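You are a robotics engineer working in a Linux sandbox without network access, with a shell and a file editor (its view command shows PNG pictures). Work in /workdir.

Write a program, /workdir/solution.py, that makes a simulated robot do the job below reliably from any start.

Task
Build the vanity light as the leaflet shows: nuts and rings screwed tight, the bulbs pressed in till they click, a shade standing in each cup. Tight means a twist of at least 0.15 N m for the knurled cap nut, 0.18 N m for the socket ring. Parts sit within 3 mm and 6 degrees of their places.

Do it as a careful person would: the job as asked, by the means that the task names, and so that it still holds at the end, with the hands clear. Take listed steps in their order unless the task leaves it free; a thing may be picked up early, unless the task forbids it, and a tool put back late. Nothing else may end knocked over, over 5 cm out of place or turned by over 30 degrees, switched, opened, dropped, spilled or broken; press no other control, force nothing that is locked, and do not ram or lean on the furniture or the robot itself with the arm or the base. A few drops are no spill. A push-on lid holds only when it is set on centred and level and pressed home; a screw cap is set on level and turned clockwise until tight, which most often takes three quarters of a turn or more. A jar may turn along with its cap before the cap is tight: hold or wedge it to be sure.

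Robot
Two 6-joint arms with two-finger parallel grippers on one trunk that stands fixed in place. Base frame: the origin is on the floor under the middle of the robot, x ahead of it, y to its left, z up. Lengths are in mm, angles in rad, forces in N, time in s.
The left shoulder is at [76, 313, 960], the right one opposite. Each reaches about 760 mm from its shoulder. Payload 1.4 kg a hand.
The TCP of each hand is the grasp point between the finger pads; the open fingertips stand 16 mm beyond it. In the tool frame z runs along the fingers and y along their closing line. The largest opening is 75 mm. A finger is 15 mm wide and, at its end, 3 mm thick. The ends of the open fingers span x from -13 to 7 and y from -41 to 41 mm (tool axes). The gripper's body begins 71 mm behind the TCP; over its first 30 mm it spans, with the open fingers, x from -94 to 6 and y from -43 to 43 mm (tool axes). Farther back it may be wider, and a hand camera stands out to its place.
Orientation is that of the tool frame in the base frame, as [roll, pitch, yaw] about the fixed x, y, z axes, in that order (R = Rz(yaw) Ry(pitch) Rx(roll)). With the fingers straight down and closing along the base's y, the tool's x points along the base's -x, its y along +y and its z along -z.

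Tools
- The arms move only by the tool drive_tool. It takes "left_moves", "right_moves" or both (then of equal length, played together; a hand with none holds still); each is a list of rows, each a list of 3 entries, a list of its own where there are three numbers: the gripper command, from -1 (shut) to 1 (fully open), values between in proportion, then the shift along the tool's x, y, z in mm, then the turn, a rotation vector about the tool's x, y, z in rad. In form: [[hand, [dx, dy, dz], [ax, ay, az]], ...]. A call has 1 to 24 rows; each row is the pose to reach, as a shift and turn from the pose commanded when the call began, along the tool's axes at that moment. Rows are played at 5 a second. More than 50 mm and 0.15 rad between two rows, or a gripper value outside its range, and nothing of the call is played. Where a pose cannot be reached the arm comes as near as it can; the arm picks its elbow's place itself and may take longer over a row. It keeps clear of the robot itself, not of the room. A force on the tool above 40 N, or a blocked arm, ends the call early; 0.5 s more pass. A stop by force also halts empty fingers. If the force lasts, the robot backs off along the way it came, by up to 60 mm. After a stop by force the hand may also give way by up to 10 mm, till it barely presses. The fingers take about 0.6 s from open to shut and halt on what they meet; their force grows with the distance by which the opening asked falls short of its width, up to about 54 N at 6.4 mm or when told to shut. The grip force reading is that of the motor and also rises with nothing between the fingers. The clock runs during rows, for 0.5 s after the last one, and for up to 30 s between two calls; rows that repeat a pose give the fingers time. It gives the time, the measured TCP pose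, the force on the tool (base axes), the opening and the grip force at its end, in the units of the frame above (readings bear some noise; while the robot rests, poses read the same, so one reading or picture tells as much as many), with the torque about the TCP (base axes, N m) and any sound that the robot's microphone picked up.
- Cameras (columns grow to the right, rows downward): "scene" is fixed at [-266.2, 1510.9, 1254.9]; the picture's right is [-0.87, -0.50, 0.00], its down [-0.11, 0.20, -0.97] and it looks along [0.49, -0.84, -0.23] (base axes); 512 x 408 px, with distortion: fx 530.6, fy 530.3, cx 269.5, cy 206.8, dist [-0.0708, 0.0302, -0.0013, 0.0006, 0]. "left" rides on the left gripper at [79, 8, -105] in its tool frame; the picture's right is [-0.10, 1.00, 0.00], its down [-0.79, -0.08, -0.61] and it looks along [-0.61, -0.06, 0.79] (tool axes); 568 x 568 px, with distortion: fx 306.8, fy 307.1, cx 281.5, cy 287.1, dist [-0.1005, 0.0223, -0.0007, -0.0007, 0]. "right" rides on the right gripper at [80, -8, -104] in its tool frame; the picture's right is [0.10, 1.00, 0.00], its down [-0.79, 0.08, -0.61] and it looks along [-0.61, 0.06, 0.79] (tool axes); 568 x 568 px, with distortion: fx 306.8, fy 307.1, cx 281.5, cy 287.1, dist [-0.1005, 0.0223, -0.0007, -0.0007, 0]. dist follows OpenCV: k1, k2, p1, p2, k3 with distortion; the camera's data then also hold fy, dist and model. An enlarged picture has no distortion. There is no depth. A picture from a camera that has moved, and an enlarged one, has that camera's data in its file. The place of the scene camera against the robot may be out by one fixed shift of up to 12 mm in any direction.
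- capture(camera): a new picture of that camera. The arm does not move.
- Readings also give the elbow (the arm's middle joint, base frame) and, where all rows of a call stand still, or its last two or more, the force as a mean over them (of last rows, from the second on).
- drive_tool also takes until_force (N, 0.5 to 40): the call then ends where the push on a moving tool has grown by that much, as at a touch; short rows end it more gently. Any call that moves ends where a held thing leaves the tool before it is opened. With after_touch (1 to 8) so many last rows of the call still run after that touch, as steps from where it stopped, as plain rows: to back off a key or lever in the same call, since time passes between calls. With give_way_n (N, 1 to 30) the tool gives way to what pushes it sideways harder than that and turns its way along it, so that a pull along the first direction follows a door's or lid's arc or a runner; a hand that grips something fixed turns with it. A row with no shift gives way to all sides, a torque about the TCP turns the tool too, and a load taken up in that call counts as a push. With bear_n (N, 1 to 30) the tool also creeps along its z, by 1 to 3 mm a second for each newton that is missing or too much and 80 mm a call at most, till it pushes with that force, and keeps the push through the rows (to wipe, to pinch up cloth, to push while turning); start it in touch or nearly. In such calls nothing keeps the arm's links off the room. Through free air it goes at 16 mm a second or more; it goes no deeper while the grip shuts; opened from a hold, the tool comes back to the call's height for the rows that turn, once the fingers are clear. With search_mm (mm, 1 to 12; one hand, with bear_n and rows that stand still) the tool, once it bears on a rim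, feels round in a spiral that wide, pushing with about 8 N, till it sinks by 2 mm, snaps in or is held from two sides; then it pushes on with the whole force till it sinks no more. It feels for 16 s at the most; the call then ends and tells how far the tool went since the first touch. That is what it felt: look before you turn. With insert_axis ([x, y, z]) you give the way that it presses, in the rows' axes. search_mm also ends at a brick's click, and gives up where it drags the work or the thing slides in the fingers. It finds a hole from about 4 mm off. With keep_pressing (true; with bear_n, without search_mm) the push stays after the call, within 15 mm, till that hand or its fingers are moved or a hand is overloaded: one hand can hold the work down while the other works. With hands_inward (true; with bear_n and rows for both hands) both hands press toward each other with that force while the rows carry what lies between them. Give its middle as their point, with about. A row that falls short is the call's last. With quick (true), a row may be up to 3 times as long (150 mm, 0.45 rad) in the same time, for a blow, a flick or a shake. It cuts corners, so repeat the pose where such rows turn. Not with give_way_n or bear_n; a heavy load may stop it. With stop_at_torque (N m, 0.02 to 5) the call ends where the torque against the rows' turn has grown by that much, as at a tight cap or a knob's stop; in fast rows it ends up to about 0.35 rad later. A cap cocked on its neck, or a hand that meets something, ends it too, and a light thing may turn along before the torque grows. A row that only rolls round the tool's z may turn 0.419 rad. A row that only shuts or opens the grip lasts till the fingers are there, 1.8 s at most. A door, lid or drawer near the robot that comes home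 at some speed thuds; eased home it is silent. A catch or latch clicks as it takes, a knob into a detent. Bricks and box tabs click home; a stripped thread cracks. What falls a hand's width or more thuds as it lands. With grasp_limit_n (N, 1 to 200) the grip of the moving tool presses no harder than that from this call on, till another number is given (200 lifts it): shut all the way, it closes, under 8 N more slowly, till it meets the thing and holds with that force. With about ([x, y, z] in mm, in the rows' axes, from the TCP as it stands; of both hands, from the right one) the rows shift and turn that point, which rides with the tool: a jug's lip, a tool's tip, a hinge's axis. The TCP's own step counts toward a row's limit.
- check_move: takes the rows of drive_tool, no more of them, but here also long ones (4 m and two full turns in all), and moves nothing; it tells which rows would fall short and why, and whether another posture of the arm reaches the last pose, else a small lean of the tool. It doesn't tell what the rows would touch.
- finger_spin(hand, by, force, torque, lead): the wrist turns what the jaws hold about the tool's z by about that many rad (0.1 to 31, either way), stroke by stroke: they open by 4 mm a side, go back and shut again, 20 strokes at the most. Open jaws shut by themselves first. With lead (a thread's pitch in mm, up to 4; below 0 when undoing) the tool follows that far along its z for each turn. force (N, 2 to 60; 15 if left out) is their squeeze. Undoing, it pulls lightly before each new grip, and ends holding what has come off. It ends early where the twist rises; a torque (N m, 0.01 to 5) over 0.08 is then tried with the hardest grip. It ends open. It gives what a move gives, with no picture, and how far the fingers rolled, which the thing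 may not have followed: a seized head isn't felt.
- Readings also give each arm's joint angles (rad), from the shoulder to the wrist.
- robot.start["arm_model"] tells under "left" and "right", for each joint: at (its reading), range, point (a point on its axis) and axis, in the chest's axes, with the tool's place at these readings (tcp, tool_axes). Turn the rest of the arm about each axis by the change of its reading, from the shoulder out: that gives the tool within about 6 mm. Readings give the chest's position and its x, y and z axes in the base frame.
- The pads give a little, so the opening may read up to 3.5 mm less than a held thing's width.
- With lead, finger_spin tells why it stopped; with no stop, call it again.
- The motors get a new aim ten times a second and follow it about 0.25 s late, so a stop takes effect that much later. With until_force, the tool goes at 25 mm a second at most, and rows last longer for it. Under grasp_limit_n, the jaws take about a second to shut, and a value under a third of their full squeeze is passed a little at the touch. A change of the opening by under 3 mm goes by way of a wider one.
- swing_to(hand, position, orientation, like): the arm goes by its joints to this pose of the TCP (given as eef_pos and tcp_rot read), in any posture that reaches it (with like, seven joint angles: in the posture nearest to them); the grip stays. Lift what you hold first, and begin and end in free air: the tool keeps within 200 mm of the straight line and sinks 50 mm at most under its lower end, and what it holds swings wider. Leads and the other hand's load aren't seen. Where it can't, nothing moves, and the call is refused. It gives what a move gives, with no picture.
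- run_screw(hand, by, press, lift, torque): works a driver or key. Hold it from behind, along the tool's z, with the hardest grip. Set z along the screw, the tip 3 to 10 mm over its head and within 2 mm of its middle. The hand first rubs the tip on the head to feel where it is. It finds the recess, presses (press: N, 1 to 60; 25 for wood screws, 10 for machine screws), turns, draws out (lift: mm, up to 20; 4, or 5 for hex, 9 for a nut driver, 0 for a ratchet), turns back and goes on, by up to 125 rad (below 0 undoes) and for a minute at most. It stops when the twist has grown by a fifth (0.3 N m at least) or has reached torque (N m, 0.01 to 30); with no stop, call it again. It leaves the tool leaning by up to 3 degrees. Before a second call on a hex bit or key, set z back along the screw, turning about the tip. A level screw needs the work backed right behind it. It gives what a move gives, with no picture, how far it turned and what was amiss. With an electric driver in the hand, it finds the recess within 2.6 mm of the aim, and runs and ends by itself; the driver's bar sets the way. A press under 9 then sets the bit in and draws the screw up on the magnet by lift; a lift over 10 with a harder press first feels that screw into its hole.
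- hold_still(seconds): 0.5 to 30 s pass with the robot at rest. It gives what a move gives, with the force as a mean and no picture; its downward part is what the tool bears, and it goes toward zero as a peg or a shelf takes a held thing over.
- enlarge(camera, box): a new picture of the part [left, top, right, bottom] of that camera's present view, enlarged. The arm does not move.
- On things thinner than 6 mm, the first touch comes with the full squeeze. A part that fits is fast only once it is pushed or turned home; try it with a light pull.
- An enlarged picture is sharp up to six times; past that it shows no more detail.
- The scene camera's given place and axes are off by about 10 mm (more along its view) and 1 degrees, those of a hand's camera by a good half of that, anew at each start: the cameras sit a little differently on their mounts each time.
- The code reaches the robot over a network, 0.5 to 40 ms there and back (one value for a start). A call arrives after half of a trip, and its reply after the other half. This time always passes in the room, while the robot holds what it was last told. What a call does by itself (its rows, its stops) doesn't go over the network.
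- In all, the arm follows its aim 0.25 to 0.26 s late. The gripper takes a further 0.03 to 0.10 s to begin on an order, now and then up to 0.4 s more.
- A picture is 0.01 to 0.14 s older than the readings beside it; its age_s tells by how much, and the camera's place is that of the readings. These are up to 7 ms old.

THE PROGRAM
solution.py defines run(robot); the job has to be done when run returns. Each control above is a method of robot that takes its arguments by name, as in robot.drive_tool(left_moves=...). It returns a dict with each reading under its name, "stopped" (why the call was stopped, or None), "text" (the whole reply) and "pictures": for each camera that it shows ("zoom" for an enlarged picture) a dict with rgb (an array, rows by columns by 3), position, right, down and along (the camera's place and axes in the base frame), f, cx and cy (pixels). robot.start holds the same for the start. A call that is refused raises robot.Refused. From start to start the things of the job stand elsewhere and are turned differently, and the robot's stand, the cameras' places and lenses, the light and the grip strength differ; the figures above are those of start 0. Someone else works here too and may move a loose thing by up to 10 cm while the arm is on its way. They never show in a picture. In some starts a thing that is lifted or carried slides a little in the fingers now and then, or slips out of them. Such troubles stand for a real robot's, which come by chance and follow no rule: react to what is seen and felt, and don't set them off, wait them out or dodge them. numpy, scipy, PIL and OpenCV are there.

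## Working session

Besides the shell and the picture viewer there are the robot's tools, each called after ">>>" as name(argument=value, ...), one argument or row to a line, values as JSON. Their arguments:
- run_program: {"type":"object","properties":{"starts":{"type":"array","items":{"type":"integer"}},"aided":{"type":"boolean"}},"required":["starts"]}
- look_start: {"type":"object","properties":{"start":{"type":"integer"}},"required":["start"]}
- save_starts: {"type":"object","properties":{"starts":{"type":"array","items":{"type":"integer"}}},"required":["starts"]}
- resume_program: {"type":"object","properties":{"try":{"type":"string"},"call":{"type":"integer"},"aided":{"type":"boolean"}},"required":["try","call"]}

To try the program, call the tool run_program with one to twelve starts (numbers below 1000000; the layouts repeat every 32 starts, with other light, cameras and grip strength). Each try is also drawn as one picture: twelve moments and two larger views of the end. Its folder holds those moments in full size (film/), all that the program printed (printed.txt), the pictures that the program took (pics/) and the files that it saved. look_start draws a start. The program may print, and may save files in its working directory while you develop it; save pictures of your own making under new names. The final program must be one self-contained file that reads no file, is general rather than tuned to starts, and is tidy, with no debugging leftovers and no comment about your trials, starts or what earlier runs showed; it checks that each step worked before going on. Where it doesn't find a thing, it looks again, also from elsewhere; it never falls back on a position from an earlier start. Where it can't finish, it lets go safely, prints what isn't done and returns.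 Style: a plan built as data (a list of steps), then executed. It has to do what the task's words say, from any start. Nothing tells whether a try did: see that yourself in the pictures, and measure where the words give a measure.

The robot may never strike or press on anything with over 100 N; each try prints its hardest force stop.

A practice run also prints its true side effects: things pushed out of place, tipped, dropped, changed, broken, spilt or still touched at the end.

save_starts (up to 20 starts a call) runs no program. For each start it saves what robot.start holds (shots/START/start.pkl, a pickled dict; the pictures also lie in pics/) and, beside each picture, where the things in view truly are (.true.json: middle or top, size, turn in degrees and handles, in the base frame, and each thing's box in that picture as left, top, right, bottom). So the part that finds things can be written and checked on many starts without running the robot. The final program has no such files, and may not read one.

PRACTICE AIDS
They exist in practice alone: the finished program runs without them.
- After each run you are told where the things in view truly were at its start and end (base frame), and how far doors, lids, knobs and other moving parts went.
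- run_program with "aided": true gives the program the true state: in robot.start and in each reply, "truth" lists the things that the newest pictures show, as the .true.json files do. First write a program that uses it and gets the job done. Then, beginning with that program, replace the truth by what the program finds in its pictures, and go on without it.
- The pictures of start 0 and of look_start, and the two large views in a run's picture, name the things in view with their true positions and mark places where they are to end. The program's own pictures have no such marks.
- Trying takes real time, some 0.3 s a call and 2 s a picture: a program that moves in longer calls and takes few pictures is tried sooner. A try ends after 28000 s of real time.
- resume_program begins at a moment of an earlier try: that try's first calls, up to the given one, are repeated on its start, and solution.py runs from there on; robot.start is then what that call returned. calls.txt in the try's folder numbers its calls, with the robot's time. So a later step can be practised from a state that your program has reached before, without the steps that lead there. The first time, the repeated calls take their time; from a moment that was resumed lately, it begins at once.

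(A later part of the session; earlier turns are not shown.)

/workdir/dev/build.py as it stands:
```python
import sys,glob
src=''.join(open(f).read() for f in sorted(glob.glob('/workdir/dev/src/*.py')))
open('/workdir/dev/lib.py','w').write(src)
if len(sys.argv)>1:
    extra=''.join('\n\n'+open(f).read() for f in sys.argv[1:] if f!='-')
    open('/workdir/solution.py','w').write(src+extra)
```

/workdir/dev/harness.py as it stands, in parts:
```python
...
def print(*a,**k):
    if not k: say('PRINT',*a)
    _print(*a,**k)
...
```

```bash
cd /workdir/dev; cat src/i_skills.py
```

```text
# --------------------------------------------------------------------------
# The worker: looking round, fetching parts and fitting them
# --------------------------------------------------------------------------

# Places to look at, ahead of and beside the base's middle, with the heading, slant and distance of the look.
LOOKS = np.array([(-60, 0, -0.5, 0.7, 450), (-40, 30, -1.3, 0.5, 380), (-50, 60, 0.1, 0.45, 330),
                  (-20, -20, -0.8, 0.85, 300), (-170, 40, 0.45, 0.25, 330), (-150, 230, 0, 0.25, 340),
                  (70, 260, 0, 0.65, 370), (-70, 260, -1.3, 0.5, 360), (-10, 200, -0.7, 0.45, 330)])
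CLOSE_LOOKS = [(-1.2, 0.6), (0.8, 0.6), (-0.2, 0.6), (-0.3, 0.15), (-1.7, 0.4)]
LOOK_SPREAD = np.array([40, 40, 0.35, 0.12, 30])
# The fixtures: where to expect each from the base's middle, its turn, and how far off that may be.
FIXTURES = [('table', (-280, 0, 0), 0, on_table(8, 0.01)),
            ('left leaflet', (55, 195, 0), 0, np.array([12, 12, 0.1, 0.002, 0.04, 0.005])),
            ('right leaflet', (55, -195, 0), 0, np.array([12, 12, 0.1, 0.002, 0.04, 0.005])),
            ('rack', (-90, 0, 0), -np.pi / 2, on_table(10, 0.03))]
GRIP_PLAY = np.array([1.0, 0.1, 1.0, 0.005, 0.03, 0.005])  # how a part can move between the pads
TIGHT_TWIST = 0.32  # N m, about twice what the leaflet asks for
BACK_SWING, MOST_TURNS = 10.0, 15
SLOT_PLAY = 0.22  # rad that a bulb can turn to either side in its socket, with the give of the pads
# Tries at a mouth: how many times as short of it to begin, how far aside, with which turn and with which push.
TRIES = [(1, 0, 0, 3.2), (1.3, 0, 0.06, 4), (1.2, 1, -0.06, 4), (1.2, -1, 0.12, 4.8),
         (1.5, 0, -0.12, 4.8), (1, 0, 0, 5.5)]


class Worker:
    def __init__(self, robot, needed):
        """`needed` lists the kind and the place of each part of the lamp."""
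        self.scene = Scene(robot)
        self.planner = Planner(self.scene)
        ahead = pose((560, -40, TABLE_HEIGHT), about(UP, -np.pi / 2))
        self.scene.base = self.scene.add('base', ahead, on_table(55, 0.03))
        self.needed, self.mounted, self.fixtures = needed, {}, []
        self.troubles = (Trouble, robot.Refused, np.linalg.LinAlgError)

    def beside_base(self, place, yaw=0.0):
        return self.scene.base.pose() @ pose(rotation=about(UP, np.pi / 2)) @ pose(place, about(UP, yaw))

    def offset(self, part, place):
        """Where a part is from a pose on the base."""
        return (inverse(self.scene.base.pose() @ place) @ part.pose())[:3, 3]

    def report(self, *what):
        pass

    # Getting about

    def park(self, arm):
        parked = arm.solve(pose((300, 450 * arm.sign, 1020), tool_axes(0, 0.2)))
        if np.abs(arm.joints - parked).max() > 0.1:
            path = self.planner.way(arm, parked)
            if path is None:
                raise Trouble(f'the {arm.side} arm has no clear way out')
            arm.go(path)

    def travel(self, arm, joints):
        self.park(arm.partner)
        path = self.planner.way(arm, joints)
        if path is None:
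            raise Trouble(f'the {arm.side} arm has no clear way')
        arm.go(path)

    # Looking

    def look_at(self, arm, target, heading, slant, distance):
        """A picture of a place, which also calibrates the arm on the base; None if that fails."""
        joints = self.planner.viewpoint(arm, target, heading * arm.sign, slant, distance, TABLE_HEIGHT + 160)
        if joints is None or self.planner.way(arm, joints) is None:
            return None
        arm.grip = FULL_OPENING
        self.travel(arm, joints)
        view = arm.picture()
        self.scene.see_fingers(view)
        tries, enough = (2, GOOD_FIT) if arm.calibrated else (30, SURE_FIT)
        fits = self.scene.observe(view, [self.scene.base], 10000, tries, enough)
        arm.calibrated |= fits.get(self.scene.base, 0) > enough
        return view if arm.calibrated else None

    def look_round(self, arm, looks):
        """Pictures of places near the base, one after the other."""
        self.park(arm.partner)
        for ahead, aside, *look in looks:
            if view := self.look_at(arm, self.beside_base((ahead, aside * arm.sign, 0))[:3, 3], *look):
                yield view

    def look_closely(self, kind, where):
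        """A survey of enlarged pictures of the place where a part may be."""
        survey, (middle, radius) = Survey(self.scene, 0.8), BOUNDS[kind]
        middle = carry(where, middle)
        for arm in sorted(self.scene.arms, key=lambda arm: -arm.sign * middle[1]):
            self.park(arm.partner)
            for heading, slant in CLOSE_LOOKS:
                if self.look_at(arm, middle, heading, slant, 280):
                    survey.keep(arm.close_up(middle, 70 + 2 * radius))
                    if len(survey.views_of_part(kind, where, 3)) == 3:
                        return survey
        return survey

    def find_base(self, looks):
        for arm in self.scene.arms:
            if any(self.look_round(arm, looks)):
                self.fixtures = [self.scene.add(kind, self.beside_base(place, yaw), on_table(1), self.scene.base)
                                 for kind, place, yaw, _ in FIXTURES]
                self.scene.table = self.fixtures[0]
                return
        raise Trouble('the base is not in sight')

    def take_stock(self, kind=None):
        """Brings the scene up to date; while a part (of this kind) is missing, looks again from other places."""
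        for stray in (0, 1, 1.5):
            looks = LOOKS + stray * LOOK_SPREAD * self.scene.random.normal(size=LOOKS.shape)
            if not self.fixtures:
                self.find_base(looks)
            survey = Survey(self.scene)
            for arm in self.scene.arms:
                for view in self.look_round(arm, looks):
                    survey.keep(view)
            if not any(kind in (None, missing) for missing in self.find_parts(survey)):
                return

    def find_parts(self, survey):
        """Keeps the parts that are still where they were and seeks the others; returns the kinds not found."""
        for part in self.scene.loose():
            where, spread = part.pose(), resting_spread(part.kind, part.pose(), 2)
            if not (is_upright(where) and survey.refit(part, where, spread, GOOD_FIT)):
                close = self.look_closely(part.kind, where) if self.scene.may_rest(part) else None
                if not (close and close.refit(part, where, np.maximum(spread, TUMBLED / 2), CLOSE_FIT)):
                    self.scene.things.remove(part)
        known = Counter(thing.kind for thing in self.scene.things)
        missing = list((Counter(kind for kind, _ in self.needed) - known).elements())
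        self.fit_fixtures(survey)
        if 'bar' in missing:
            survey.accept(survey.find_bar(), missing, BAR_FIT)
        survey.find_upright(missing)
        self.fit_fixtures(survey)
        for kind in sorted(set(missing) & set(FOOT_RADIUS)):
            finds = []
            for suspect in survey.suspects(kind):
                finds += self.look_closely(kind, suspect.where).find_near(suspect)
                survey.accept(finds, missing)
                if kind not in missing:
                    break
            survey.accept(finds, missing, CLOSE_FIT)
        self.report('missing', missing)
        return missing

    def fit_fixtures(self, survey):
        for thing, (_, place, yaw, spread) in zip(self.fixtures, FIXTURES):
            survey.refit(thing, self.beside_base(place, yaw), spread, FAIR_FIT)

    def sight_lamp(self, arm):
        """Calibrates an arm on the lamp in its present posture."""
        view, landmarks = arm.picture(), self.scene.landmarks()
        for cup in landmarks[:-1]:
            cup.loosen(on_table(0.3) * [1, 1, 0, 0, 0, 0])
        if max(self.scene.observe(view, landmarks, tries=3, enough=FAIR_FIT).values(), default=1) < FAIR_FIT:
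            arm.doubt()
            self.scene.observe(view, landmarks, 10000, 12)

    def check_around(self, arm, point):
        """Makes sure that the loose parts near a point still stand where they stood."""
        fits = self.scene.observe(arm.picture(), [self.scene.base] + self.scene.loose(), tries=3)
        for part, quality in fits.items():
            if part is not self.scene.base and quality < GOOD_FIT and length(part.middle() - point) < 200:
                self.measure(arm, part, [part], resting_spread(part.kind, part.pose(), 1.5), 0.25)

    def measure(self, arm, part, things, spread, enough=GOOD_FIT, axes=None):
        """Fits a part and other things in a close view, more widely if the first try fails; a hidden part passes."""
        view = arm.picture() if part.kind == 'bar' else arm.close_up(part.middle(), max(100, 2.6 * part.radius))
        for widening, tries in ((1, 1), (3, 8)):
            part.loosen(widening * np.asarray(spread), axes)
            fits = self.scene.observe(view, things, tries=tries)
            if fits.get(part, 0) > enough or (part not in fits and tries == 1):
                return view
            things = [part]
        raise Trouble(f'the {part.kind} is not where it should be')

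    def inspect(self, arm, play, spin_too=False):
        """Measures the carried part against the base."""
        things = [*self.scene.landmarks(), arm.held]
        view = self.measure(arm, arm.held, things, GRIP_PLAY * play, FAIR_FIT, arm.pose() @ pose(PINCH))
        if spin_too and arm.held.kind == 'bulb':
            self.scene.find_spin(view, arm.held)

    # Taking and leaving

    def settle(self, arm, tool):
        """Takes the pinch the last few millimetres down, without touching what is below."""
        wanted = tool @ pose(PINCH)
        for _ in range(3):
            lowered = arm.trimmed(pose(PINCH), wanted, [9, 9, 0.1, 9, 9, 9], SHOULDER)
            miss = difference(wanted, arm.pose(lowered) @ pose(PINCH))[:3]
            if abs(miss @ tool[:3, 1]) < 2 and abs(miss @ np.cross(tool[:3, 1], UP)) < 1.5:
                break
            arm.steady(arm.trimmed(pose(PINCH), wanted, [0.3, 0.3, 0.1, 0.01, 0.01, 0.02], SHOULDER + SMOOTH_JOINTS))
        arm.sink((arm.pose() @ pose(PINCH) - wanted)[2, 3])

    def pick(self, part, choice):
        """Takes a part; returns False instead if a closer look shows it turned otherwise than the grasp assumes."""
        assumed, arm, grasp = part.pose(), choice.arm, choice.grasp
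        hover = arm.solve(raised(assumed @ grasp, HOVER))
        arm.grip = opening_for(part.kind, grasp, choice.slack)
        if np.abs(arm.joints - hover).max() > 0.1:
            self.travel(arm, self.planner.drawn_back(arm, hover, TABLE_HEIGHT + 150, 0)[0])
            self.check_around(arm, part.middle())
        self.travel(arm, hover)
        enough = GOOD_FIT if is_upright(assumed) else FAIR_FIT
        view = self.measure(arm, part, [part], resting_spread(part.kind, assumed, 1), enough)
        if part.kind == 'bulb' and not part.examined:
            self.scene.find_spin(view, part)
            part.examined = True
            if length(difference(part.pose(), assumed)[3:]) > 0.15:
                return False
        arm.glide(arm.before_sinking(part.pose() @ grasp, 6))
        self.measure(arm, part, [part], resting_spread(part.kind, part.pose(), 0.5), FAIR_FIT)
        self.settle(arm, part.pose() @ grasp)
        self.report('grasp', difference(part.pose() @ grasp @ pose(PINCH), arm.pose() @ pose(PINCH)))
        arm.set_grip(0, HANDLING[part.kind].squeeze)
        if abs(arm.opening - width_of(part.kind, grasp) + 1) > 4:
            raise Trouble(f'the fingers missed the {part.kind}')
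        self.take_over(arm, part)
        lifted = raised(arm.pose(), HOVER)
        arm.glide(lifted, 14)
        if (lifted - arm.pose())[2, 3] > 0.6 * HOVER:
            self.let_go(arm, arm.took_at @ part.anchor, HOVER)
            raise Trouble(f'the {part.kind} does not come up')
        return True

    @staticmethod
    def take_over(arm, part):
        """Notes that a part now rides on the hand, centred between the pads."""
        pinch = arm.pose() @ pose(PINCH)
        gripped = carry(inverse(part.pose()), pinch[:3, 3]) * ([1, 0, 1] if part.kind == 'bar' else UP)
        off_centre = carry(inverse(pinch) @ part.pose(), gripped)[1]
        part.put(shifted(part.pose(), -off_centre * pinch[:3, 1]), [1, 0.3, 1, 0.02, 0.04, 0.03], arm, pinch)
        arm.held, arm.took_at = part, arm.pose()

    def let_go(self, arm, where, rise):
        """Opens the hand from a part that comes to rest at this pose, and draws it up."""
        part, arm.held = arm.held, None
        opening = opening_for(part.kind, inverse(part.anchor))
        part.put(where, on_table(1, 0.02), self.scene.base)
        part.examined = False
        arm.release(opening)
        arm.glide(raised(arm.pose(), rise), 14)

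    def set_down(self, arm, placing=None):
        """Leaves the carried part on a free spot, if possible on one from which it can go to its place."""
        part, came_from = arm.held, arm.took_at @ arm.held.anchor
        options = [(20 * DETOUR, came_from)]
        placing = 0 * GRASPS[part.kind][0][..., 0, 0] if placing is None else placing
        for spot, _, onward in self.planner.stopovers(part, came_from, placing):
            cost, spin = self.planner.best_spin(arm, spot)
            options.append((cost + onward, spot @ spin))
        edge = self.scene.table.pose()[0, 3]
        spot = min(options, key=lambda option: option[0] + 3 * np.exp((edge - option[1][0, 3]) / 50))[1]
        self.travel(arm, arm.solve(shifted(spot, 25 * UP) @ inverse(part.anchor)))
        others = [other for other in self.scene.loose() if other is not part]
        self.scene.observe(arm.picture(), [self.scene.base] + others)
        with suppress(Trouble):  # a part that has turned in the fingers is set down all the same
            self.inspect(arm, 2)
        arm.glide(arm.before_sinking(spot @ inverse(part.anchor), 6))
        self.settle(arm, shifted(spot, -UP) @ inverse(part.anchor))
        self.let_go(arm, shifted(spot, (part.pose() - spot)[:3, 3] * [1, 1, 0]), HOVER)

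    def move_aside(self, part):
        """Takes a part to a free spot, in an unusual way if no usual grasp suits; says if it could."""
        placing = self.planner.placing(part.kind, dict(self.needed)[part.kind])
        for _ in range(2):
            best = self.planner.detour(part, placing)
            if best.cost > 3 * DETOUR:
                best = min(best, self.planner.last_resort(part), key=lambda option: option.cost)
            self.report('detour', best.cost, best.grasp[2, 1], best.slack, part)
            if np.isfinite(best.cost) and self.pick(part, best):
                self.inspect(best.arm, 2, True)
                self.set_down(best.arm, placing)
                return True
        return False

    def get_at(self, part):
        """Brings a hemmed-in part into the open, or else takes one of its neighbours away."""
        gaps = {other: length(other.middle() - part.middle()) - other.radius for other in self.scene.loose()}
        nearest = sorted(gaps, key=lambda other: (other is not part, gaps[other]))
        if not any(self.move_aside(other) for other in nearest if gaps[other] < 70):
            raise Trouble(f'the {part.kind} cannot be reached')

    def make_room(self, *_):
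        """Moves aside each part that the growing lamp would hem in."""
        for part in self.planner.hemmed_in([key for key in self.needed if key not in self.mounted]):
            self.move_aside(part)

    def bring(self, arm, x):
        """Carries the part in a hand to above its place; returns its turn there, or None if the grasp does not suit."""
        part = arm.held
        for _ in range(3):
            cost, spin = self.planner.best_spin(arm, *self.planner.placement(part.kind, x))
            if cost + 1.5 * flatness(part.kind, inverse(part.anchor)) >= DETOUR:
                break
            clear = held_at(part.kind, x, FITS[part.kind].clear) @ spin
            self.travel(arm, arm.solve(self.over(arm, clear, 18)))
            self.sight_lamp(arm)
            self.inspect(arm, 2, True)
            if abs(difference(self.scene.base.pose() @ clear, part.pose())[5]) < 0.25:
                return spin
        return None

    def fetch(self, kind, x):
        """Brings a part over its place, held so that it can go on; returns the arm and the part's turn there."""
        places = [x] + [other for key, other in self.needed
                        if key == kind and other != x and (kind, other) not in self.mounted]
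        for _ in range(8):
            part, choice = self.planner.choose(kind, places)
            self.report('choice', choice.arm.side, choice.cost, np.arccos(-choice.grasp[2, 2]), choice.grasp[:3, 3])
            if choice.cost > 3 * DETOUR:
                self.get_at(part)
            elif self.pick(part, choice):
                self.inspect(choice.arm, 2, True)
                if (spin := self.bring(choice.arm, x)) is not None:
                    return choice.arm, spin
                self.set_down(choice.arm, self.planner.placing(kind, x))
        raise Trouble(f'no grasp suits the {kind}')

    # Fitting

    def over(self, arm, place, height):
        """The tool pose that holds the carried part this high over a pose on the base."""
        return shifted(self.scene.base.pose() @ place, height * UP) @ inverse(arm.held.anchor)

    def aimed(self, arm, place):
        """Joints near the present ones that put the carried part at a pose on the base."""
        turns = {'bar': [0.004, 0.02, 0.001], 'bulb': [0.02, 0.02, 0.01]}.get(arm.held.kind, [0.02, 0.02, 0.05])
        return arm.trimmed(arm.held.anchor, self.scene.base.pose() @ place, [0.1] * 3 + turns, SHOULDER + SMOOTH_JOINTS)

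    def upright(self, arm, place):
        """Joints that hold the carried part upright at the level of a pose on the base, over where it now is."""
        return arm.solve(self.over(arm, place @ pose(self.offset(arm.held, place) * [1, 1, 0]), 0))

    def enter(self, arm, mouth):
        """Slants the carried part so that its low edge drops in, drags it till it catches, and rights it."""
        part, fit = arm.held, FITS[arm.held.kind]
        facing = (inverse(self.scene.base.pose()) @ arm.pose() @ arm.camera.anchor)[:3, 2] * [1, 1, 0]
        facing = unit({'bar': LEFT, 'bulb': np.sign(facing)}.get(part.kind, facing))
        way = self.scene.base.pose()[:3, :3] @ facing * np.sign(fit.short)
        for short, aside, yaw, push in TRIES:
            start = mouth[:3, 3] - short * fit.short * facing + aside * np.cross(facing, UP)
            axes = about(np.cross(facing, UP), fit.slant) @ about(UP, yaw * (part.kind == 'bulb')) @ mouth[:3, :3]
            arm.glide(arm.before_sinking(self.over(arm, pose(start, axes), 0), 8), 8)
            self.inspect(arm, 0.7)
            arm.drag(self.aimed(arm, pose(start - UP, axes)), way, short * abs(fit.short) + fit.beyond, push)
            self.report('dragged', short, difference(part.pose(), self.scene.base.pose() @ mouth), arm.reply[arm.side + '_contact_force'])
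            if length(self.offset(part, mouth)[:2]) < 8:
                depth = np.clip(self.offset(part, mouth)[2], -9, -5)
                turned = shifted(mouth, depth * UP) @ pose(rotation=about(UP, yaw * (part.kind == 'bulb')))
                arm.wriggle(self.upright(arm, turned), push / 2)
                self.report('righted', difference(part.pose(), self.scene.base.pose() @ mouth))
                self.inspect(arm, [0.7, 0.7, 0.7, 0.7, 1.5, 0.7])
                self.report('entered', difference(part.pose(), self.scene.base.pose() @ mouth), arm.camera.pose()[:3, 2])
                offset = self.offset(part, mouth)
                if fit.rest - fit.mouth - 4 < offset[2] < -2.7 and length(offset[:2]) < fit.astray:
                    return
            arm.glide(shifted(arm.pose(), (9 - min(self.offset(part, mouth)[2], 0)) * UP), 6)
        raise Trouble(f'the {part.kind} did not go on')

    def lower(self, arm, place):
        """Works the carried part down as far as the fingers can follow; let go there, it slides home."""
        heights = np.arange(0, 25, 2.0)
        joints = arm.solve(np.array([self.over(arm, place, height) for height in heights]))
        openings = (arm.opening, opening_for(arm.held.kind))
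        gaps = np.minimum(*(self.scene.clearance(arm, joints, opening) for opening in openings))
        lowest, before = max(heights[gaps < 2] + 2, default=0), np.inf
        for _ in range(12):
            height = self.offset(arm.held, place)[2]
            stuck = height > before - 4
            self.report('lowered', lowest, self.offset(arm.held, place))
            if height < lowest + (9 if stuck else 3.5):
                return
            if stuck:
                arm.glide(self.over(arm, place, height + 6), 6)
                self.inspect(arm, 2)
            arm.wriggle(arm.solve(self.over(arm, place, max(height - 15, lowest - 1))))
            before = height
        raise Trouble(f'the {arm.held.kind} is stuck on its way down')

    def press_home(self, arm, place):
        """Pushes the carried part in, ever harder and leaning it either way, till it clicks."""
        forward = unit(np.cross((inverse(self.scene.base.pose()) @ arm.pose())[:3, 1], UP))
        for force, shift in ((4, 0), (6, 0), (7, 2.5), (7, -2.5), (8, 5), (8, -5)):
            if arm.held.clicked:
                return
            arm.wriggle(arm.solve(self.over(arm, shifted(place, shift * forward), 0)), force)
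            self.report('home', force, self.offset(arm.held, place), arm.reply[arm.side + '_contact_force'])
        if not arm.held.clicked:
            raise Trouble(f'the {arm.held.kind} did not click')

    def straighten(self, arm):
        """Turns a seated bulb, lightly held, against one side of its slot and then back to the middle."""
        axis = pose(arm.held.pose()[:3, 3])
        angles = SLOT_PLAY * np.add.outer([1, 0, -1, -1, -1, -0.5, 0], [0, 1, -1])
        tools = axis @ pose(rotation=about(UP, angles)) @ inverse(axis) @ arm.pose()
        costs = self.planner.costs(arm, tools, arm.opening)
        self.report('turns', costs)
        if np.isfinite(costs).any():
            with suppress(Slip):
                arm.set_grip(0, 9)
                arm.follow(arm.solve(tools[:, costs.argmin()]))

    def in_place(self, part, x, lowest, highest):
        """Whether a part stands upright at its place, with its foot between two heights; a bulb must have clicked."""
        where = inverse(self.scene.base.pose()) @ part.pose()
        play = 5 if part.kind == 'bulb' else 2.5
        self.report('seat', where[:3, 3] - [x, 0, lowest], part)
        return (length(where[:2, 3] - [x, 0]) < 6 and lowest - play < where[2, 3] < highest + play
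                and where[2, 2] > 0.99 and (part.clicked or part.kind != 'bulb'))

    def check_seat(self, arm, part, x, lowest, highest):
        """Looks at a part on the lamp, and counts it as mounted only if it is in place."""
        expected, joints, grip = part.pose(), arm.joints, arm.grip
        spread = np.array([0.5, 0.5, 1.5 + (highest - lowest) / 3, 0.01, 0.01, 0.005])
        part.fitted = False
        self.mounted.pop((part.kind, x), None)
        self.sight_lamp(arm)
        with suppress(Trouble):
            self.measure(arm, part, [*self.scene.landmarks(), part], spread, FAIR_FIT)
            if self.in_place(part, x, lowest, highest):
                return self.note_mounted(part, x, lowest, highest)
        found = self.look_closely(part.kind, expected).refit(part, expected, spread, SURVEY_FIT)
        if not (found and self.in_place(part, x, lowest, highest)):
            raise Trouble(f'the {part.kind} does not sit in its place')
        self.note_mounted(part, x, lowest, highest)
        arm.grip = grip
        self.travel(arm, joints)

    def note_mounted(self, part, x, lowest, highest):
        """Takes a part to stand upright at its place, within the play that it has there."""
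        along, across, height = self.offset(part, pose((x, 0, 0)))
        foot = np.clip([x + along, across, height], [x - 0.8, -0.8, lowest], [x + 0.8, 0.8, highest])
        spread = [0.6, 0.6, 0.2 + (highest - lowest) / 4, 0.003, 0.003, 0.003]
        part.put(self.scene.base.pose() @ pose(foot), spread, self.scene.base)
        part.fitted, self.mounted[part.kind, x] = True, part

    def put_on(self, kind, x):
        fit = FITS[kind]
        for part in self.scene.loose():
            if part.kind == kind and self.in_place(part, x, fit.seat, fit.rest):
                return self.note_mounted(part, x, fit.seat, fit.rest)
        for part in self.scene.loose():
            offset = self.offset(part, pose((x, 0, PAN_TOP)))
            if offset[2] > 0 and length(offset[:2]) < 30 + part.radius:
                self.move_aside(part)
        arm, spin = self.fetch(kind, x)
        part = arm.held
        mouth, rest = held_at(kind, x, fit.mouth) @ spin, held_at(kind, x, fit.rest) @ spin
        if fit.clear > fit.mouth:
            arm.glide(self.over(arm, mouth, 22))
        part.clicked = False
        self.enter(arm, mouth)
        if kind == 'bulb':
            self.press_home(arm, rest)
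            self.straighten(arm)
        else:
            self.lower(arm, rest)
        self.let_go(arm, self.scene.base.pose() @ pose((x, 0, fit.rest)) @ spin, fit.clear + 12 - fit.rest)
        self.check_seat(arm, part, x, fit.rest, fit.rest)

    def screw_tight(self, kind, x):
        if (kind, x) not in self.mounted:
            self.put_on(kind, x)
        part, fit, screwing = self.mounted[kind, x], FITS[kind], SCREWING[kind]
        arm, tools = self.planner.stroke(kind, x)
        arm.grip = screwing.apart
        self.travel(arm, arm.solve(raised(self.scene.base.pose() @ tools[0], HOVER)))
        self.check_seat(arm, part, x, fit.seat, fit.rest + 1.5)
        tools = self.scene.base.pose() @ tools
        arm.glide(raised(tools[0], BACK_SWING))
        arm.follow(spaced(arm.solve(raised(tools, BACK_SWING)), 44))
        idle, lift, stroke = arm.twist(), 0.0, STROKE_STEP * (len(tools) - 1)
        self.report('stroke', arm.side, stroke, idle, arm.pose()[2, :3])
        for _ in np.arange(0, MOST_TURNS * 2 * np.pi, stroke):
            lift = np.clip(lift + 0.7 * self.swing_back(arm, tools, lift, screwing.apart), -6, 6)
            twist = arm.turn_shut(arm.solve(tools), screwing.shut) - idle
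            self.report('turned', _ + stroke, twist, arm.opening, arm.reply[arm.side + '_finger_force'], lift, ((arm.pose() - tools[-1]) @ pose(PINCH))[:3, 3])
            if twist > 0.13:
                self.swing_back(arm, tools, lift, screwing.apart)
                if self.tighten(arm, arm.solve(tools), idle):
                    break
        else:
            raise Trouble(f'the {kind} turns without getting tight')
        arm.release(screwing.apart)
        self.swing_back(arm, tools, BACK_SWING, screwing.apart)
        arm.glide(raised(arm.pose(), HOVER - BACK_SWING), 14)
        part.put(self.scene.base.pose() @ pose((x, 0, fit.seat)), [0.3, 0.3, 1, 0, 0, 0], self.scene.base)
        self.check_seat(arm, part, x, fit.seat, fit.seat)

    def swing_back(self, arm, tools, lift, opening):
        """Takes the open hand in an arc back to the start of a stroke; returns how much too low it ends."""
        arc = arm.solve(raised(tools, BACK_SWING))
        way_back = spaced([arm.joints, *arc[:np.argmin(length(arc - arm.joints)) + 1][::-1]], 46)
        descent = np.linspace(arc[0], arm.solve(raised(tools[0], lift)), 4)
        arm.release(opening, [*way_back, *descent[1:], descent[-1]])
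        self.report('back', ((arm.pose() - tools[0]) @ pose(PINCH))[:3, 3])
        if ((arm.pose() - tools[0]) @ pose(PINCH))[2, 3] > max(lift, 0) + 8:  # a finger stands on the part
            arm.glide(raised(tools[0], 2 * BACK_SWING))
            arm.glide(raised(tools[0], lift), 6)
        return ((tools[0] - arm.pose()) @ pose(PINCH))[2, 3]

    def tighten(self, arm, path, idle):
        """One stroke in small steps with the hardest grip; says if the twist got high enough."""
        try:
            arm.set_grip(0, 200)
            for joints in spaced(path, 10):
                arm.follow([joints])
                self.report('tighten', arm.twist() - idle)
                if arm.twist() - idle > TIGHT_TWIST:
                    return True
        except Slip:
            pass
        return False
```

```bash
cd /workdir/dev; cat src/j_plan.py; cat off.py; cat x23.py; cat harness.py; cat ../runs/054_start26/printed.txt
```

```text
    # Getting out of trouble

    def rise(self, arm):
        height = TABLE_HEIGHT + 150 + (arm.held.radius if arm.held else 0)
        if arm.pose()[2, 3] < height:
            heights = np.linspace(arm.pose()[2, 3], height, 6)
            arm.go([self.planner.drawn_back(arm, arm.joints, z, 0)[0] for z in heights], 14)

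    def lifts(self, arm):
        """Whether the part in a hand is still there and comes up with it."""
        width = BAR_THICKNESS if arm.held.kind == 'bar' else width_of(arm.held.kind, inverse(arm.held.anchor))
        with suppress(Trouble):
            if arm.opening > width - 5:
                self.rise(arm)
                return True
        return False

    def withdraw(self, arm):
        """Frees a hand and parks it; what it holds is set down on the table, or left where it sticks."""
        if arm.held and not self.lifts(arm):
            part, arm.held = arm.held, None
            part.put(part.pose(), on_table(1), self.scene.base)
        if arm.held:
            self.set_down(arm)
        elif arm.grip < arm.opening - 1:
            arm.release(arm.opening + 12)
        self.rise(arm)
        self.park(arm)

    def stand_clear(self, arm):
        """Frees a hand for good; a part that cannot be taken away is left where it is."""
        for _ in range(3):
            try:
                return self.withdraw(arm)
            except self.troubles as trouble:
                print(f'stand clear: {trouble}')
        arm.release(FULL_OPENING)

    def carry_out(self, step):
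        """Does one step; after trouble it frees the hands, looks round and tries again, if possible in another way."""
        for arm in self.scene.arms:
            arm.mishaps = arm.mishaps[:0]
        for attempt in range(ATTEMPTS):
            try:
                if attempt:
                    for arm in sorted(self.scene.arms, key=lambda arm: abs(arm.pose()[1, 3])):
                        self.withdraw(arm)
                if attempt or not self.fixtures:
                    self.take_stock(step.kind)
                step.action(self, step.kind, step.place)
                return True
            except self.troubles as trouble:
                print(f'{describe(step)}: {trouble}')
                for arm in self.scene.arms:
                    arm.mishaps = np.vstack([arm.mishaps, arm.joints])
        return False


# --------------------------------------------------------------------------
# The job, in the leaflet's order. A place is measured along the base from its middle.
# --------------------------------------------------------------------------

Step = namedtuple('Step', 'action kind place')

LAMPS = (0.0, -110.0, 110.0)
ATTEMPTS = 5
PLAN = [
    Step(Worker.make_room, None, None),
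    Step(Worker.put_on, 'bar', 0.0),
    *(Step(action, 'nut', x) for x in STUDS for action in (Worker.put_on, Worker.screw_tight)),
    *(Step(Worker.put_on, 'sleeve', x) for x in LAMPS),
    *(Step(Worker.put_on, 'cup', x) for x in LAMPS),
    *(Step(action, 'ring', x) for x in LAMPS for action in (Worker.put_on, Worker.screw_tight)),
    *(Step(Worker.put_on, 'bulb', x) for x in LAMPS),
    *(Step(Worker.put_on, 'shade', x) for x in LAMPS),
]


def describe(step):
    return step.action.__name__.replace('_', ' ') + (f' the {step.kind} at {step.place:+.0f} mm' if step.kind else '')


def run(robot):
    worker = Worker(robot, list(dict.fromkeys((step.kind, step.place) for step in PLAN if step.kind)))
    steps = list(PLAN)
    while steps and worker.carry_out(steps[0]):
        steps.pop(0)
    for arm in worker.scene.arms:
        worker.stand_clear(arm)
    print('Not done: ' + '; '.join(map(describe, steps)) if steps else 'The lamp is built.')
import sys;sys.path.insert(0,'/workdir')
import importlib.util,os
src=open('/workdir/dev/lib.py').read()+open('/workdir/dev/harness.py').read()
exec(compile(src,'libh','exec'))
print=_print
DEV['proxy']=None
def load(run,start,cp=None):
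    import glob
    fs=sorted(glob.glob('/workdir/runs/%03d_start%d/cp/*.pkl'%(run,start)),key=lambda f:int(f.split('/')[-1][:-4]))
    f=fs[0] if cp is None else [f for f in fs if f.endswith('/%d.pkl'%cp)][0]
    return Loader(open(f,'rb')).load()[1]
def loadsv(run,start,n,slack=0.8):
    scene,snaps,what=Loader(open('/workdir/runs/%03d_start%d/sv/%d.pkl'%(run,start,n),'rb')).load()
    sv=Survey(scene,slack);sv.snapshots=[Snapshot(*x) for x in snaps];return sv,what
def shots(sv,find=None,size=330):
    ims=[]
    for view,fb,hands in sv.snapshots:
        im=view.rgb.copy();cam=sv.scene.base.pose()@fb
        if find is not None:
            o=view.outline(SHAPES[find.kind],inverse(cam)@find.where,hands+sv.scene.blockers(cam,find.where[:3,3],40))
            for p in o.pixels: cv2.circle(im,tuple(np.int32(p*16)),20,(0,255,0),-1,cv2.LINE_AA,4)
        ims.append(cv2.resize(im,(size,size),interpolation=cv2.INTER_AREA))
    return ims
def sheet(ims,cols=3):
    ims=ims+[0*ims[0]]*(-len(ims)%cols)
    cv2.imwrite('/workdir/view/m.png',np.vstack([np.hstack(ims[i:i+cols]) for i in range(0,len(ims),cols)])[...,::-1])
ATTEMPTS=1
@guarded
def run(robot):
    w,_=begin(robot)
    w.take_stock();say('LEAST',[(round(a.stretch(),3),round(a.least_bend(),2)) for a in w.scene.arms])
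    ok=steps(w,[0]);print('END',ok,DEV['calls'])
# ---------------- development harness ----------------
import pickle,io,os,time,traceback,json
np.set_printoptions(precision=2,suppress=True,linewidth=200,sign=' ')
DEV=dict(calls=0,t=0,pics=0,robot=None,overlays=True)
def say(*a):
    with open('log.txt','a') as f: print('%4d %6.1f'%(DEV['calls'],DEV['t']),*[('%.2f'%x if isinstance(x,float) else '' if isinstance(x,Thing) else x) for x in a],file=f)
def tw(v): return np.r_[v[:3],np.degrees(v[3:])]
class Proxy:
    def __init__(s,r): s.start=r.start;s.Refused=r.Refused
    def __reduce__(s): return (get_proxy,())
    def __getattr__(s,name):
        def call(**k):
            try: r=getattr(DEV['robot'],name)(**k)
            except s.Refused as e: say('REFUSED',name,str(e)[:300]);raise
            finally: DEV['calls']+=1
            DEV['t']=r.get('t',DEV['t']);DEV['last']=r
            if r.get('truth'): DEV['truth']=r['truth']
            extra=[l for l in r.get('text','').split('\n') if l and not l.startswith(('t:','left_','right_','chest','left joints','right joints')) and name not in('capture','enlarge')]
            if extra or r.get('stopped'): say('  TEXT',name,r.get('stopped'),' | '.join(extra)[:400])
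            return r
        return call
def get_proxy(): return DEV['proxy']
def overlay(s,view,things,cam=None):
    cam=view.arm.camera.pose();hands=s.hands(cam);im=view.rgb.copy()
    for t in things:
        o=view.outline(t.shape,inverse(cam)@t.pose(),s.blockers(cam,t.middle(),t.radius,t)+hands)
        for p in o.pixels: cv2.circle(im,tuple(np.int32(p*16)),16,(0,255,0) if t.kind!='base' else (0,120,255),-1,cv2.LINE_AA,4)
    return im
def wrap(cls,name,after=None,before=None):
    if not hasattr(cls,name): return
    f=getattr(cls,name);static=isinstance(cls.__dict__.get(name),staticmethod)
    def g(*a,**k):
        m=before(*a,**k) if before else None
        try: r=f(*a,**k)
        except Trouble as e:
            if not getattr(e,'told',0): say('TROUBLE in',name,e);e.told=1
            raise
        if after: after(r,m,*a,**k)
        return r
    setattr(cls,name,staticmethod(g) if static else g)
def _obs(r,m,s,view,things,*a,**k):
    say('  see',view.arm.side[0],'wide' if view.distortion.any() else 'zoom',' '.join('%s%.2f'%(t.kind[:3],q) for t,q in r.items()))
    if DEV['overlays']:
        os.makedirs('ov',exist_ok=True);cv2.imwrite('ov/%04d.jpg'%DEV['calls'],overlay(s,view,things)[...,::-1],[1,88])
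wrap(Scene,'observe',_obs)
def _fol(r,m,arm,path,*a,**k):
    T=arm.pose();W=arm.pose(np.array(path[-1]))
    say('  mv',arm.side[0],len(path),'at',T[:3,3].round(0),'asked',((path[-1]-m)*1e3).round(0),'err',((arm.joints-path[-1])*1e3).round(0),(T-W)[:3,3].round(1),'lag',((arm.aim-arm.joints)*1e3).round(0),'F',arm.reply[arm.side+'_contact_force'],'w',arm.opening)
wrap(Arm,"follow",_fol,lambda arm,*a,**k:arm.joints.copy())
wrap(Arm,'set_grip',lambda r,m,arm,*a,**k:say('  grip',arm.side[0],a,arm.opening,arm.reply[arm.side+'_finger_force']))
def brief(x):
    if isinstance(x,Arm): return x.side
    if isinstance(x,Thing): return '%s(%d,%d,%d)'%(x.kind,*x.pose()[:3,3])
    if isinstance(x,(int,float,str)): return str(x)[:12]
    if hasattr(x,'kind'): return x.kind
    return ''
for _n in ('take_stock','find_base','pick','set_down','enter','lower','let_go','withdraw','tighten','check_around','fetch','check_seat','press_home','make_room','move_aside','straighten','get_at','look_closely'):
    wrap(Worker,_n,None,lambda *a,_n=_n,**k:say(_n,' '.join(brief(x) for x in a[1:])))
wrap(Worker,'take_stock',lambda r,m,w,*a:say('scene',[brief(t) for t in w.scene.things]))
_print=print
def print(*a,**k):
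    if not k: say('PRINT',*a)
    _print(*a,**k)
def truly(w,part=None):
    part=part or next((a.held for a in w.scene.arms if a.held),None)
    ts=[t for t in DEV.get('truth',[]) if part and t['name'].endswith(part.kind)]
    if not ts: return ''
    b=w.scene.base.pose()[:3,3];tb=np.array([np.round((b[0]-40)/50)*50+40,np.round((b[1]-20)/50)*50+20,740])
    t=min(ts,key=lambda t:length(np.subtract(t['centre'],part.middle())))
    return 'TRUE %s foot %d tilt %d yaw %d BEL %s'%((t['centre']-tb)[:2],t['foot_top_z'][0]-740,t['tilt'],t['yaw'],(part.middle()-b).round(1)[:2])+' %.1f'%(part.pose()[2,3]-b[2])
Worker.report=lambda s,*a:say('  >>',*[tw(x) if isinstance(x,np.ndarray) and x.shape==(6,) else x for x in a],truly(s) if a[0] in('entered','lowered','home') else truly(s,a[-1]) if isinstance(a[-1],Thing) else '')
Arm.report=lambda s,*a:say('    >',*a)
class Loader(pickle.Unpickler):
    def find_class(s,module,name):
        if module=='DEVMAIN': return globals()[name]
        return super().find_class(module,name)
import sys,types
_m=sys.modules['DEVMAIN']=types.ModuleType('DEVMAIN')
for _k,_v in list(globals().items()):
    if (isinstance(_v,type) and _v.__module__==Worker.__module__) or _k=='get_proxy': _v.__module__='DEVMAIN';setattr(_m,_k,_v)
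class Saver(pickle.Pickler):
    def persistent_id(s,o): return 'REFUSED' if o is getattr(DEV['robot'],'Refused',0) else next((k for k,v in SHAPES.items() if v is o),None) if isinstance(o,Shape) else None
Loader.persistent_load=lambda s,k:getattr(DEV['robot'],'Refused',KeyError) if k=='REFUSED' else SHAPES[k]
def checkpoint(w,tag,**extra):
    os.makedirs('cp',exist_ok=True);Saver(open('cp/%d.pkl'%DEV['calls'],'wb')).dump((DEV['calls'],w,extra));say('CHECKPOINT',tag,'cpu %.0f'%time.process_time())
def begin(robot,resume=None):
    DEV['robot']=robot;DEV['proxy']=Proxy(robot)
    if resume:
        DEV['calls'],w,extra=Loader(open(resume,'rb')).load();return w,extra
    return Worker(DEV['proxy'],list(dict.fromkeys((s.kind,s.place) for s in PLAN if s.kind))),{}
def guarded(f):
    def run(robot):
        try: f(robot)
        except Exception: say(traceback.format_exc());_print(traceback.format_exc()[-300:])
    return run
def steps(w,todo):
    for i in todo:
        say('STEP',i,describe(PLAN[i]));checkpoint(w,'step %d'%i,step=i)
        if not w.carry_out(PLAN[i]): return False
    checkpoint(w,'end');return True
def _spin0(s,view,b): return (b.pose(),inverse(view.arm.camera.pose())@b.pose())
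def _spin1(r,m,s,view,b):
    ts=[t for t in DEV.get('truth',[]) if t['name'].endswith('bulb')]
    yaw=lambda T:np.degrees(np.arctan2(T[1,0],T[0,0]))
    t=min(ts,key=lambda t:length(np.subtract(t['centre'],b.middle()))) if ts else None
    if t is None or length(np.subtract(t['centre'],b.middle()))>25: return say('  SPIN',yaw(m[0]),yaw(b.pose()))
    err=lambda T:(yaw(T)-t['yaw']+90)%180-90
    say('  SPIN','held' if view.arm.held else 'free','before %.0f after %.0f'%(err(m[0]),err(b.pose())))
    os.makedirs('spin',exist_ok=True)
    pickle.dump(dict(pic=dict(rgb=view.rgb,f=view.focal[0],cx=view.centre[0],cy=view.centre[1]),seen=m[1],err=err(m[0]),held=bool(view.arm.held),opening=view.arm.opening,hand=inverse(view.arm.pose())@view.arm.camera.pose()),open('spin/%d.pkl'%DEV['calls'],'wb'))
wrap(Scene,'find_spin',_spin1,_spin0)
def _ff(sv,kind):
    os.makedirs('sv',exist_ok=True);[x.view.fields.clear() for x in sv.snapshots];Saver(open('sv/%d.pkl'%DEV['calls'],'wb')).dump((sv.scene,[tuple(x) for x in sv.snapshots],kind));say('FALLEN?',kind if isinstance(kind,str) else ('suspect',kind.kind,'%.2f'%kind.quality,carry(kind.where,BOUNDS[kind.kind][0]).round(0),kind.where[:3,2]))
wrap(Survey,'suspects',None,_ff)
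wrap(Survey,'find_bar',lambda r,m,sv:say('BAR',[('%.2f'%f.quality,f.where[:3,3].round(0),f.where[:3,2]) for f in sorted(r,key=lambda f:-f.quality)[:1]]),lambda sv:_ff(sv,'bar') if DEV['calls']>45 else 0)
wrap(Survey,'find_near',lambda r,m,sv,s:[say('FOUND','%.2f'%f.quality,carry(f.where,BOUNDS[f.kind][0]).round(0),f.where[:3,2],sv.has_room(f.kind,f.where),len(sv.snapshots)) for f in sorted(r,key=lambda f:-f.quality)[:2]],_ff)
Arm.mishaps=np.zeros((0,6));Worker.troubles=(Trouble,)
put on the bar at +0 mm: the bar is not where it should be
put on the bar at +0 mm: no bar is in sight
put on the bar at +0 mm: the bar did not go on
put on the nut at -55 mm: the left hand lost its hold
put on the nut at +55 mm: the nut cannot be reached
put on the nut at +55 mm: the nut cannot be reached
put on the nut at +55 mm: the nut cannot be reached
put on the nut at +55 mm: the nut cannot be reached
put on the nut at +55 mm: the nut cannot be reached
Not done: put on the nut at +55 mm; screw tight the nut at +55 mm; put on the sleeve at +0 mm; put on the sleeve at -110 mm; put on the sleeve at +110 mm; put on the cup at +0 mm; put on the cup at -110 mm; put on the cup at +110 mm; put on the ring at +0 mm; screw tight the ring at +0 mm; put on the ring at -110 mm; screw tight the ring at -110 mm; put on the ring at +110 mm; screw tight the ring at +110 mm; put on the bulb at +0 mm; put on the bulb at -110 mm; put on the bulb at +110 mm; put on the shade at +0 mm; put on the shade at -110 mm; put on the shade at +110 mm
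```

```bash
cd /workdir/dev; python3 build.py harness.py x23.py; ls -t ../runs/054_start26/pics | head -30; ls ../runs/054_start26; tail -30 ../runs/054_start26/calls.txt | cut -c1-200
```

```text
000_left.json
000_left.png
000_right.json
000_right.png
000_scene.json
000_scene.png
003_left.json
003_left.png
006_left.json
006_left.png
008_left.json
008_left.png
011_left.json
011_left.png
013_left.json
013_left.png
016_left.json
016_left.png
018_left.json
018_left.png
020_left.json
020_left.png
023_left.json
023_left.png
025_left.json
025_left.png
029_right.json
029_right.png
032_right.json
032_right.png
calls.txt
film
film.png
pics
printed.txt
solution.py
817 1715.7 s drive_tool
818 1719.5 s drive_tool
819 1719.5 s capture
820 1722.0 s drive_tool
821 1722.0 s capture
822 1725.4 s drive_tool
823 1725.5 s capture
824 1728.3 s drive_tool
825 1728.3 s capture
826 1732.2 s drive_tool
827 1732.2 s capture
828 1734.6 s drive_tool
829 1734.6 s capture
830 1737.0 s drive_tool
831 1737.0 s capture
832 1740.5 s drive_tool
833 1740.5 s capture
834 1742.8 s drive_tool
835 1742.8 s capture
836 1747.7 s drive_tool
837 1751.7 s drive_tool
838 1751.7 s capture
839 1751.8 s enlarge
840 1756.5 s drive_tool
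841 1756.6 s capture
842 1756.7 s enlarge
843 1759.4 s drive_tool
844 1759.4 s capture
845 1759.5 s enlarge
846 1765.7 s drive_tool
```

>>> run_program(
  starts=[31,63],
  aided=true,
)

```text
start 31: the program ran to its end; ended at 154 s after 68 calls; force stops 0; side effects: none; picture: runs/056_start31/film.png
truly, at the start (base frame, mm): cover bar middle [373.0, 33.0, 744.0], turned -89.0 degrees; stem sleeve middle [629.0, 355.0, 750.0], turned 107.0 degrees; shade cup middle [408.0, 263.0, 748.0], turned -89.0 degrees; opal shade middle [398.0, -202.0, 782.0], turned 95.0 degrees; stem sleeve middle [496.0, 213.0, 750.0], turned 25.0 degrees; shade cup middle [520.0, 352.0, 748.0], turned 49.0 degrees; opal shade middle [538.0, -181.0, 782.0], turned -77.0 degrees; stem sleeve middle [710.0, 337.0, 750.0], turned -171.0 degrees; shade cup middle [369.0, 362.0, 748.0], turned -57.0 degrees; opal shade middle [731.0, -199.0, 782.0], turned 104.0 degrees; knurled cap nut middle [531.0, 265.0, 749.0], turned -96.0 degrees; knurled cap nut middle [446.0, 2.0, 749.0], turned -49.0 degrees; socket ring middle [451.0, -137.0, 753.0], turned 109.0 degrees; capsule bulb middle [533.0, 30.0, 766.0], turned -106.0 degrees; socket ring middle [453.0, 131.0, 753.0], turned 56.0 degrees; capsule bulb middle [591.0, -165.0, 766.0], turned -178.0 degrees
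truly, at the end (base frame, mm): cover bar middle [373.0, 33.0, 744.0], turned -89.0 degrees; stem sleeve middle [629.0, 355.0, 750.0], turned 107.0 degrees; shade cup middle [408.0, 263.0, 748.0], turned -89.0 degrees; opal shade middle [398.0, -202.0, 782.0], turned 95.0 degrees; stem sleeve middle [496.0, 213.0, 750.0], turned 25.0 degrees; shade cup middle [520.0, 352.0, 748.0], turned 49.0 degrees; opal shade middle [538.0, -181.0, 782.0], turned -77.0 degrees; stem sleeve middle [710.0, 337.0, 750.0], turned -171.0 degrees; shade cup middle [369.0, 362.0, 748.0], turned -57.0 degrees; opal shade middle [731.0, -199.0, 782.0], turned 104.0 degrees; knurled cap nut middle [531.0, 265.0, 749.0], turned -96.0 degrees; knurled cap nut middle [446.0, 2.0, 749.0], turned -49.0 degrees; socket ring middle [451.0, -137.0, 753.0], turned 109.0 degrees; capsule bulb middle [533.0, 30.0, 766.0], turned -106.0 degrees; socket ring middle [453.0, 131.0, 753.0], turned 56.0 degrees; capsule bulb middle [591.0, -165.0, 766.0], turned -178.0 degrees
END True 68

start 63: the program ran to its end; ended at 135 s after 59 calls; force stops 0; side effects: none; picture: runs/056_start63/film.png
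truly, at the start (base frame, mm): cover bar middle [373.0, 33.0, 744.0], turned -89.0 degrees; stem sleeve middle [629.0, 355.0, 750.0], turned 107.0 degrees; shade cup middle [408.0, 263.0, 748.0], turned -89.0 degrees; opal shade middle [398.0, -202.0, 782.0], turned 95.0 degrees; stem sleeve middle [496.0, 213.0, 750.0], turned 25.0 degrees; shade cup middle [520.0, 352.0, 748.0], turned 49.0 degrees; opal shade middle [538.0, -181.0, 782.0], turned -77.0 degrees; stem sleeve middle [710.0, 337.0, 750.0], turned -171.0 degrees; shade cup middle [369.0, 362.0, 748.0], turned -57.0 degrees; opal shade middle [731.0, -199.0, 782.0], turned 104.0 degrees; knurled cap nut middle [531.0, 265.0, 749.0], turned -96.0 degrees; knurled cap nut middle [446.0, 2.0, 749.0], turned -49.0 degrees; socket ring middle [451.0, -137.0, 753.0], turned 109.0 degrees; capsule bulb middle [533.0, 30.0, 766.0], turned -106.0 degrees; socket ring middle [453.0, 131.0, 753.0], turned 56.0 degrees; capsule bulb middle [591.0, -165.0, 766.0], turned -178.0 degrees
truly, at the end (base frame, mm): cover bar middle [373.0, 33.0, 744.0], turned -89.0 degrees; stem sleeve middle [629.0, 355.0, 750.0], turned 107.0 degrees; shade cup middle [408.0, 263.0, 748.0], turned -89.0 degrees; opal shade middle [398.0, -202.0, 782.0], turned 95.0 degrees; stem sleeve middle [496.0, 213.0, 750.0], turned 25.0 degrees; shade cup middle [520.0, 352.0, 748.0], turned 49.0 degrees; opal shade middle [538.0, -181.0, 782.0], turned -77.0 degrees; stem sleeve middle [710.0, 337.0, 750.0], turned -171.0 degrees; shade cup middle [369.0, 362.0, 748.0], turned -57.0 degrees; opal shade middle [731.0, -199.0, 782.0], turned 104.0 degrees; knurled cap nut middle [531.0, 265.0, 749.0], turned -96.0 degrees; knurled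 cap nut middle [446.0, 2.0, 749.0], turned -49.0 degrees; socket ring middle [451.0, -137.0, 753.0], turned 109.0 degrees; capsule bulb middle [533.0, 30.0, 766.0], turned -106.0 degrees; socket ring middle [453.0, 131.0, 753.0], turned 56.0 degrees; capsule bulb middle [591.0, -165.0, 766.0], turned -178.0 degrees
END True 59
```

```bash
cd /workdir/runs; for s in 31 63; do echo == $s; grep -v "  mv\|  see" 056_start$s/log.txt | tail -22 | cut -c1-260; done
```

```text
== 31
  40   60.2 FALLEN? bulb
  40   60.2 look_closely bulb 
  50  103.2 FALLEN? ('suspect', 'bulb', '0.36', array([ 635.,   39.,  754.]), array([-0.55,  0.75,  0.37]))
  50  103.2 FOUND 0.61 [ 637.   61.  767.] [-0.02 -0.01  1.  ] True 3
  50  103.2 FOUND 0.60 [ 637.   61.  767.] [-0.02 -0.01  1.  ] True 3
  50  103.2   >> missing [] 
  50  103.2 scene ['base(594,68,739)', 'bar(377,32,739)', 'shade(540,-182,740)', 'shade(401,-202,740)', 'shade(734,-201,740)', 'cup(526,350,739)', 'cup(413,262,739)', 'cup(374,361,739)', 'sleeve(501,211,739)', 'ring(457,129,740)', 'ring(496,-64,740)', 'ring(45
  50  103.2 LEAST [(np.float64(-0.029), np.float64(0.34)), (np.float64(-0.013), np.float64(0.22))]
  50  103.2 STEP 0 make room
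  50  103.2 CHECKPOINT step 0 cpu 45
  50  103.2 move_aside bulb(637,61,739)
  50  103.2   >> detour 27.71 0.00 16.00  TRUE [-57. -40.] foot 0 tilt 0 yaw -106 BEL [42.2 -7.1] -0.2
  50  103.2 pick bulb(637,61,739) 
  51  115.1 check_around left 
  54  116.7   SPIN 120.23 120.23
  58  120.9   >> grasp [-0.03 -1.08  3.45 -0.17 -0.34 -0.13] 
  59  122.2   grip l (0, 28) 14.60 25.00
  61  123.9   SPIN 119.95 119.95
  61  123.9 set_down left 
  66  150.7 let_go left  40.0
  68  153.6 CHECKPOINT end cpu 72
  68  153.6 PRINT END True 68
== 63
   0    0.0 take_stock 
   0    0.0 find_base 
  40   60.5 BAR [('0.75', array([ 378.,   33.,  740.]), array([ 0.02, -0.  ,  1.  ]))]
  40   60.5   >> missing [] 
  40   60.5 scene ['base(595,68,739)', 'bar(377,32,739)', 'shade(541,-181,740)', 'shade(401,-201,740)', 'shade(735,-201,740)', 'cup(413,262,739)', 'cup(526,350,739)', 'cup(374,361,739)', 'ring(497,-64,740)', 'sleeve(501,211,739)', 'ring(458,129,740)', 'ring(45
  40   60.5 LEAST [(np.float64(-0.028), np.float64(0.34)), (np.float64(-0.011), np.float64(0.21))]
  40   60.5 STEP 0 make room
  40   60.5 CHECKPOINT step 0 cpu 27
  40   60.5 move_aside bulb(637,61,739)
  40   60.5   >> detour 28.06 0.00 16.00  TRUE [-57. -40.] foot 0 tilt 0 yaw -106 BEL [42.2 -7.1] -0.2
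  40   60.5 pick bulb(637,61,739) 
  42   95.0 check_around left 
  45   96.7   SPIN 148.70 148.70
  49  101.1   >> grasp [ 0.6   1.66  2.68  0.13  0.    0.06] 
  50  102.4   grip l (0, 28) 14.80 25.60
  52  104.2   SPIN 148.39 148.39
  52  104.2 set_down left 
  57  131.8 let_go left  40.0
  59  134.7 CHECKPOINT end cpu 56
  59  134.7 PRINT END True 59
```

```bash
cd /workdir; python3 - <<'E'
import cv2,glob,numpy as np
fs=sorted(glob.glob('runs/054_start26/pics/*zoom*.png'),key=lambda f:int(f.split('/')[-1].split('_')[0]))
print(len(fs),fs[-14:])
ims=[cv2.resize(cv2.imread(f),(330,330)) for f in fs[-9:]]
cv2.imwrite('view/m.png',np.vstack([np.hstack(ims[i:i+3]) for i in (0,3,6)]))
E
```

```text
49 ['runs/054_start26/pics/701_zoom.png', 'runs/054_start26/pics/705_zoom.png', 'runs/054_start26/pics/753_zoom.png', 'runs/054_start26/pics/756_zoom.png', 'runs/054_start26/pics/759_zoom.png', 'runs/054_start26/pics/802_zoom.png', 'runs/054_start26/pics/805_zoom.png', 'runs/054_start26/pics/808_zoom.png', 'runs/054_start26/pics/850_zoom.png', 'runs/054_start26/pics/854_zoom.png', 'runs/054_start26/pics/857_zoom.png', 'runs/054_start26/pics/899_zoom.png', 'runs/054_start26/pics/902_zoom.png', 'runs/054_start26/pics/905_zoom.png']
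```

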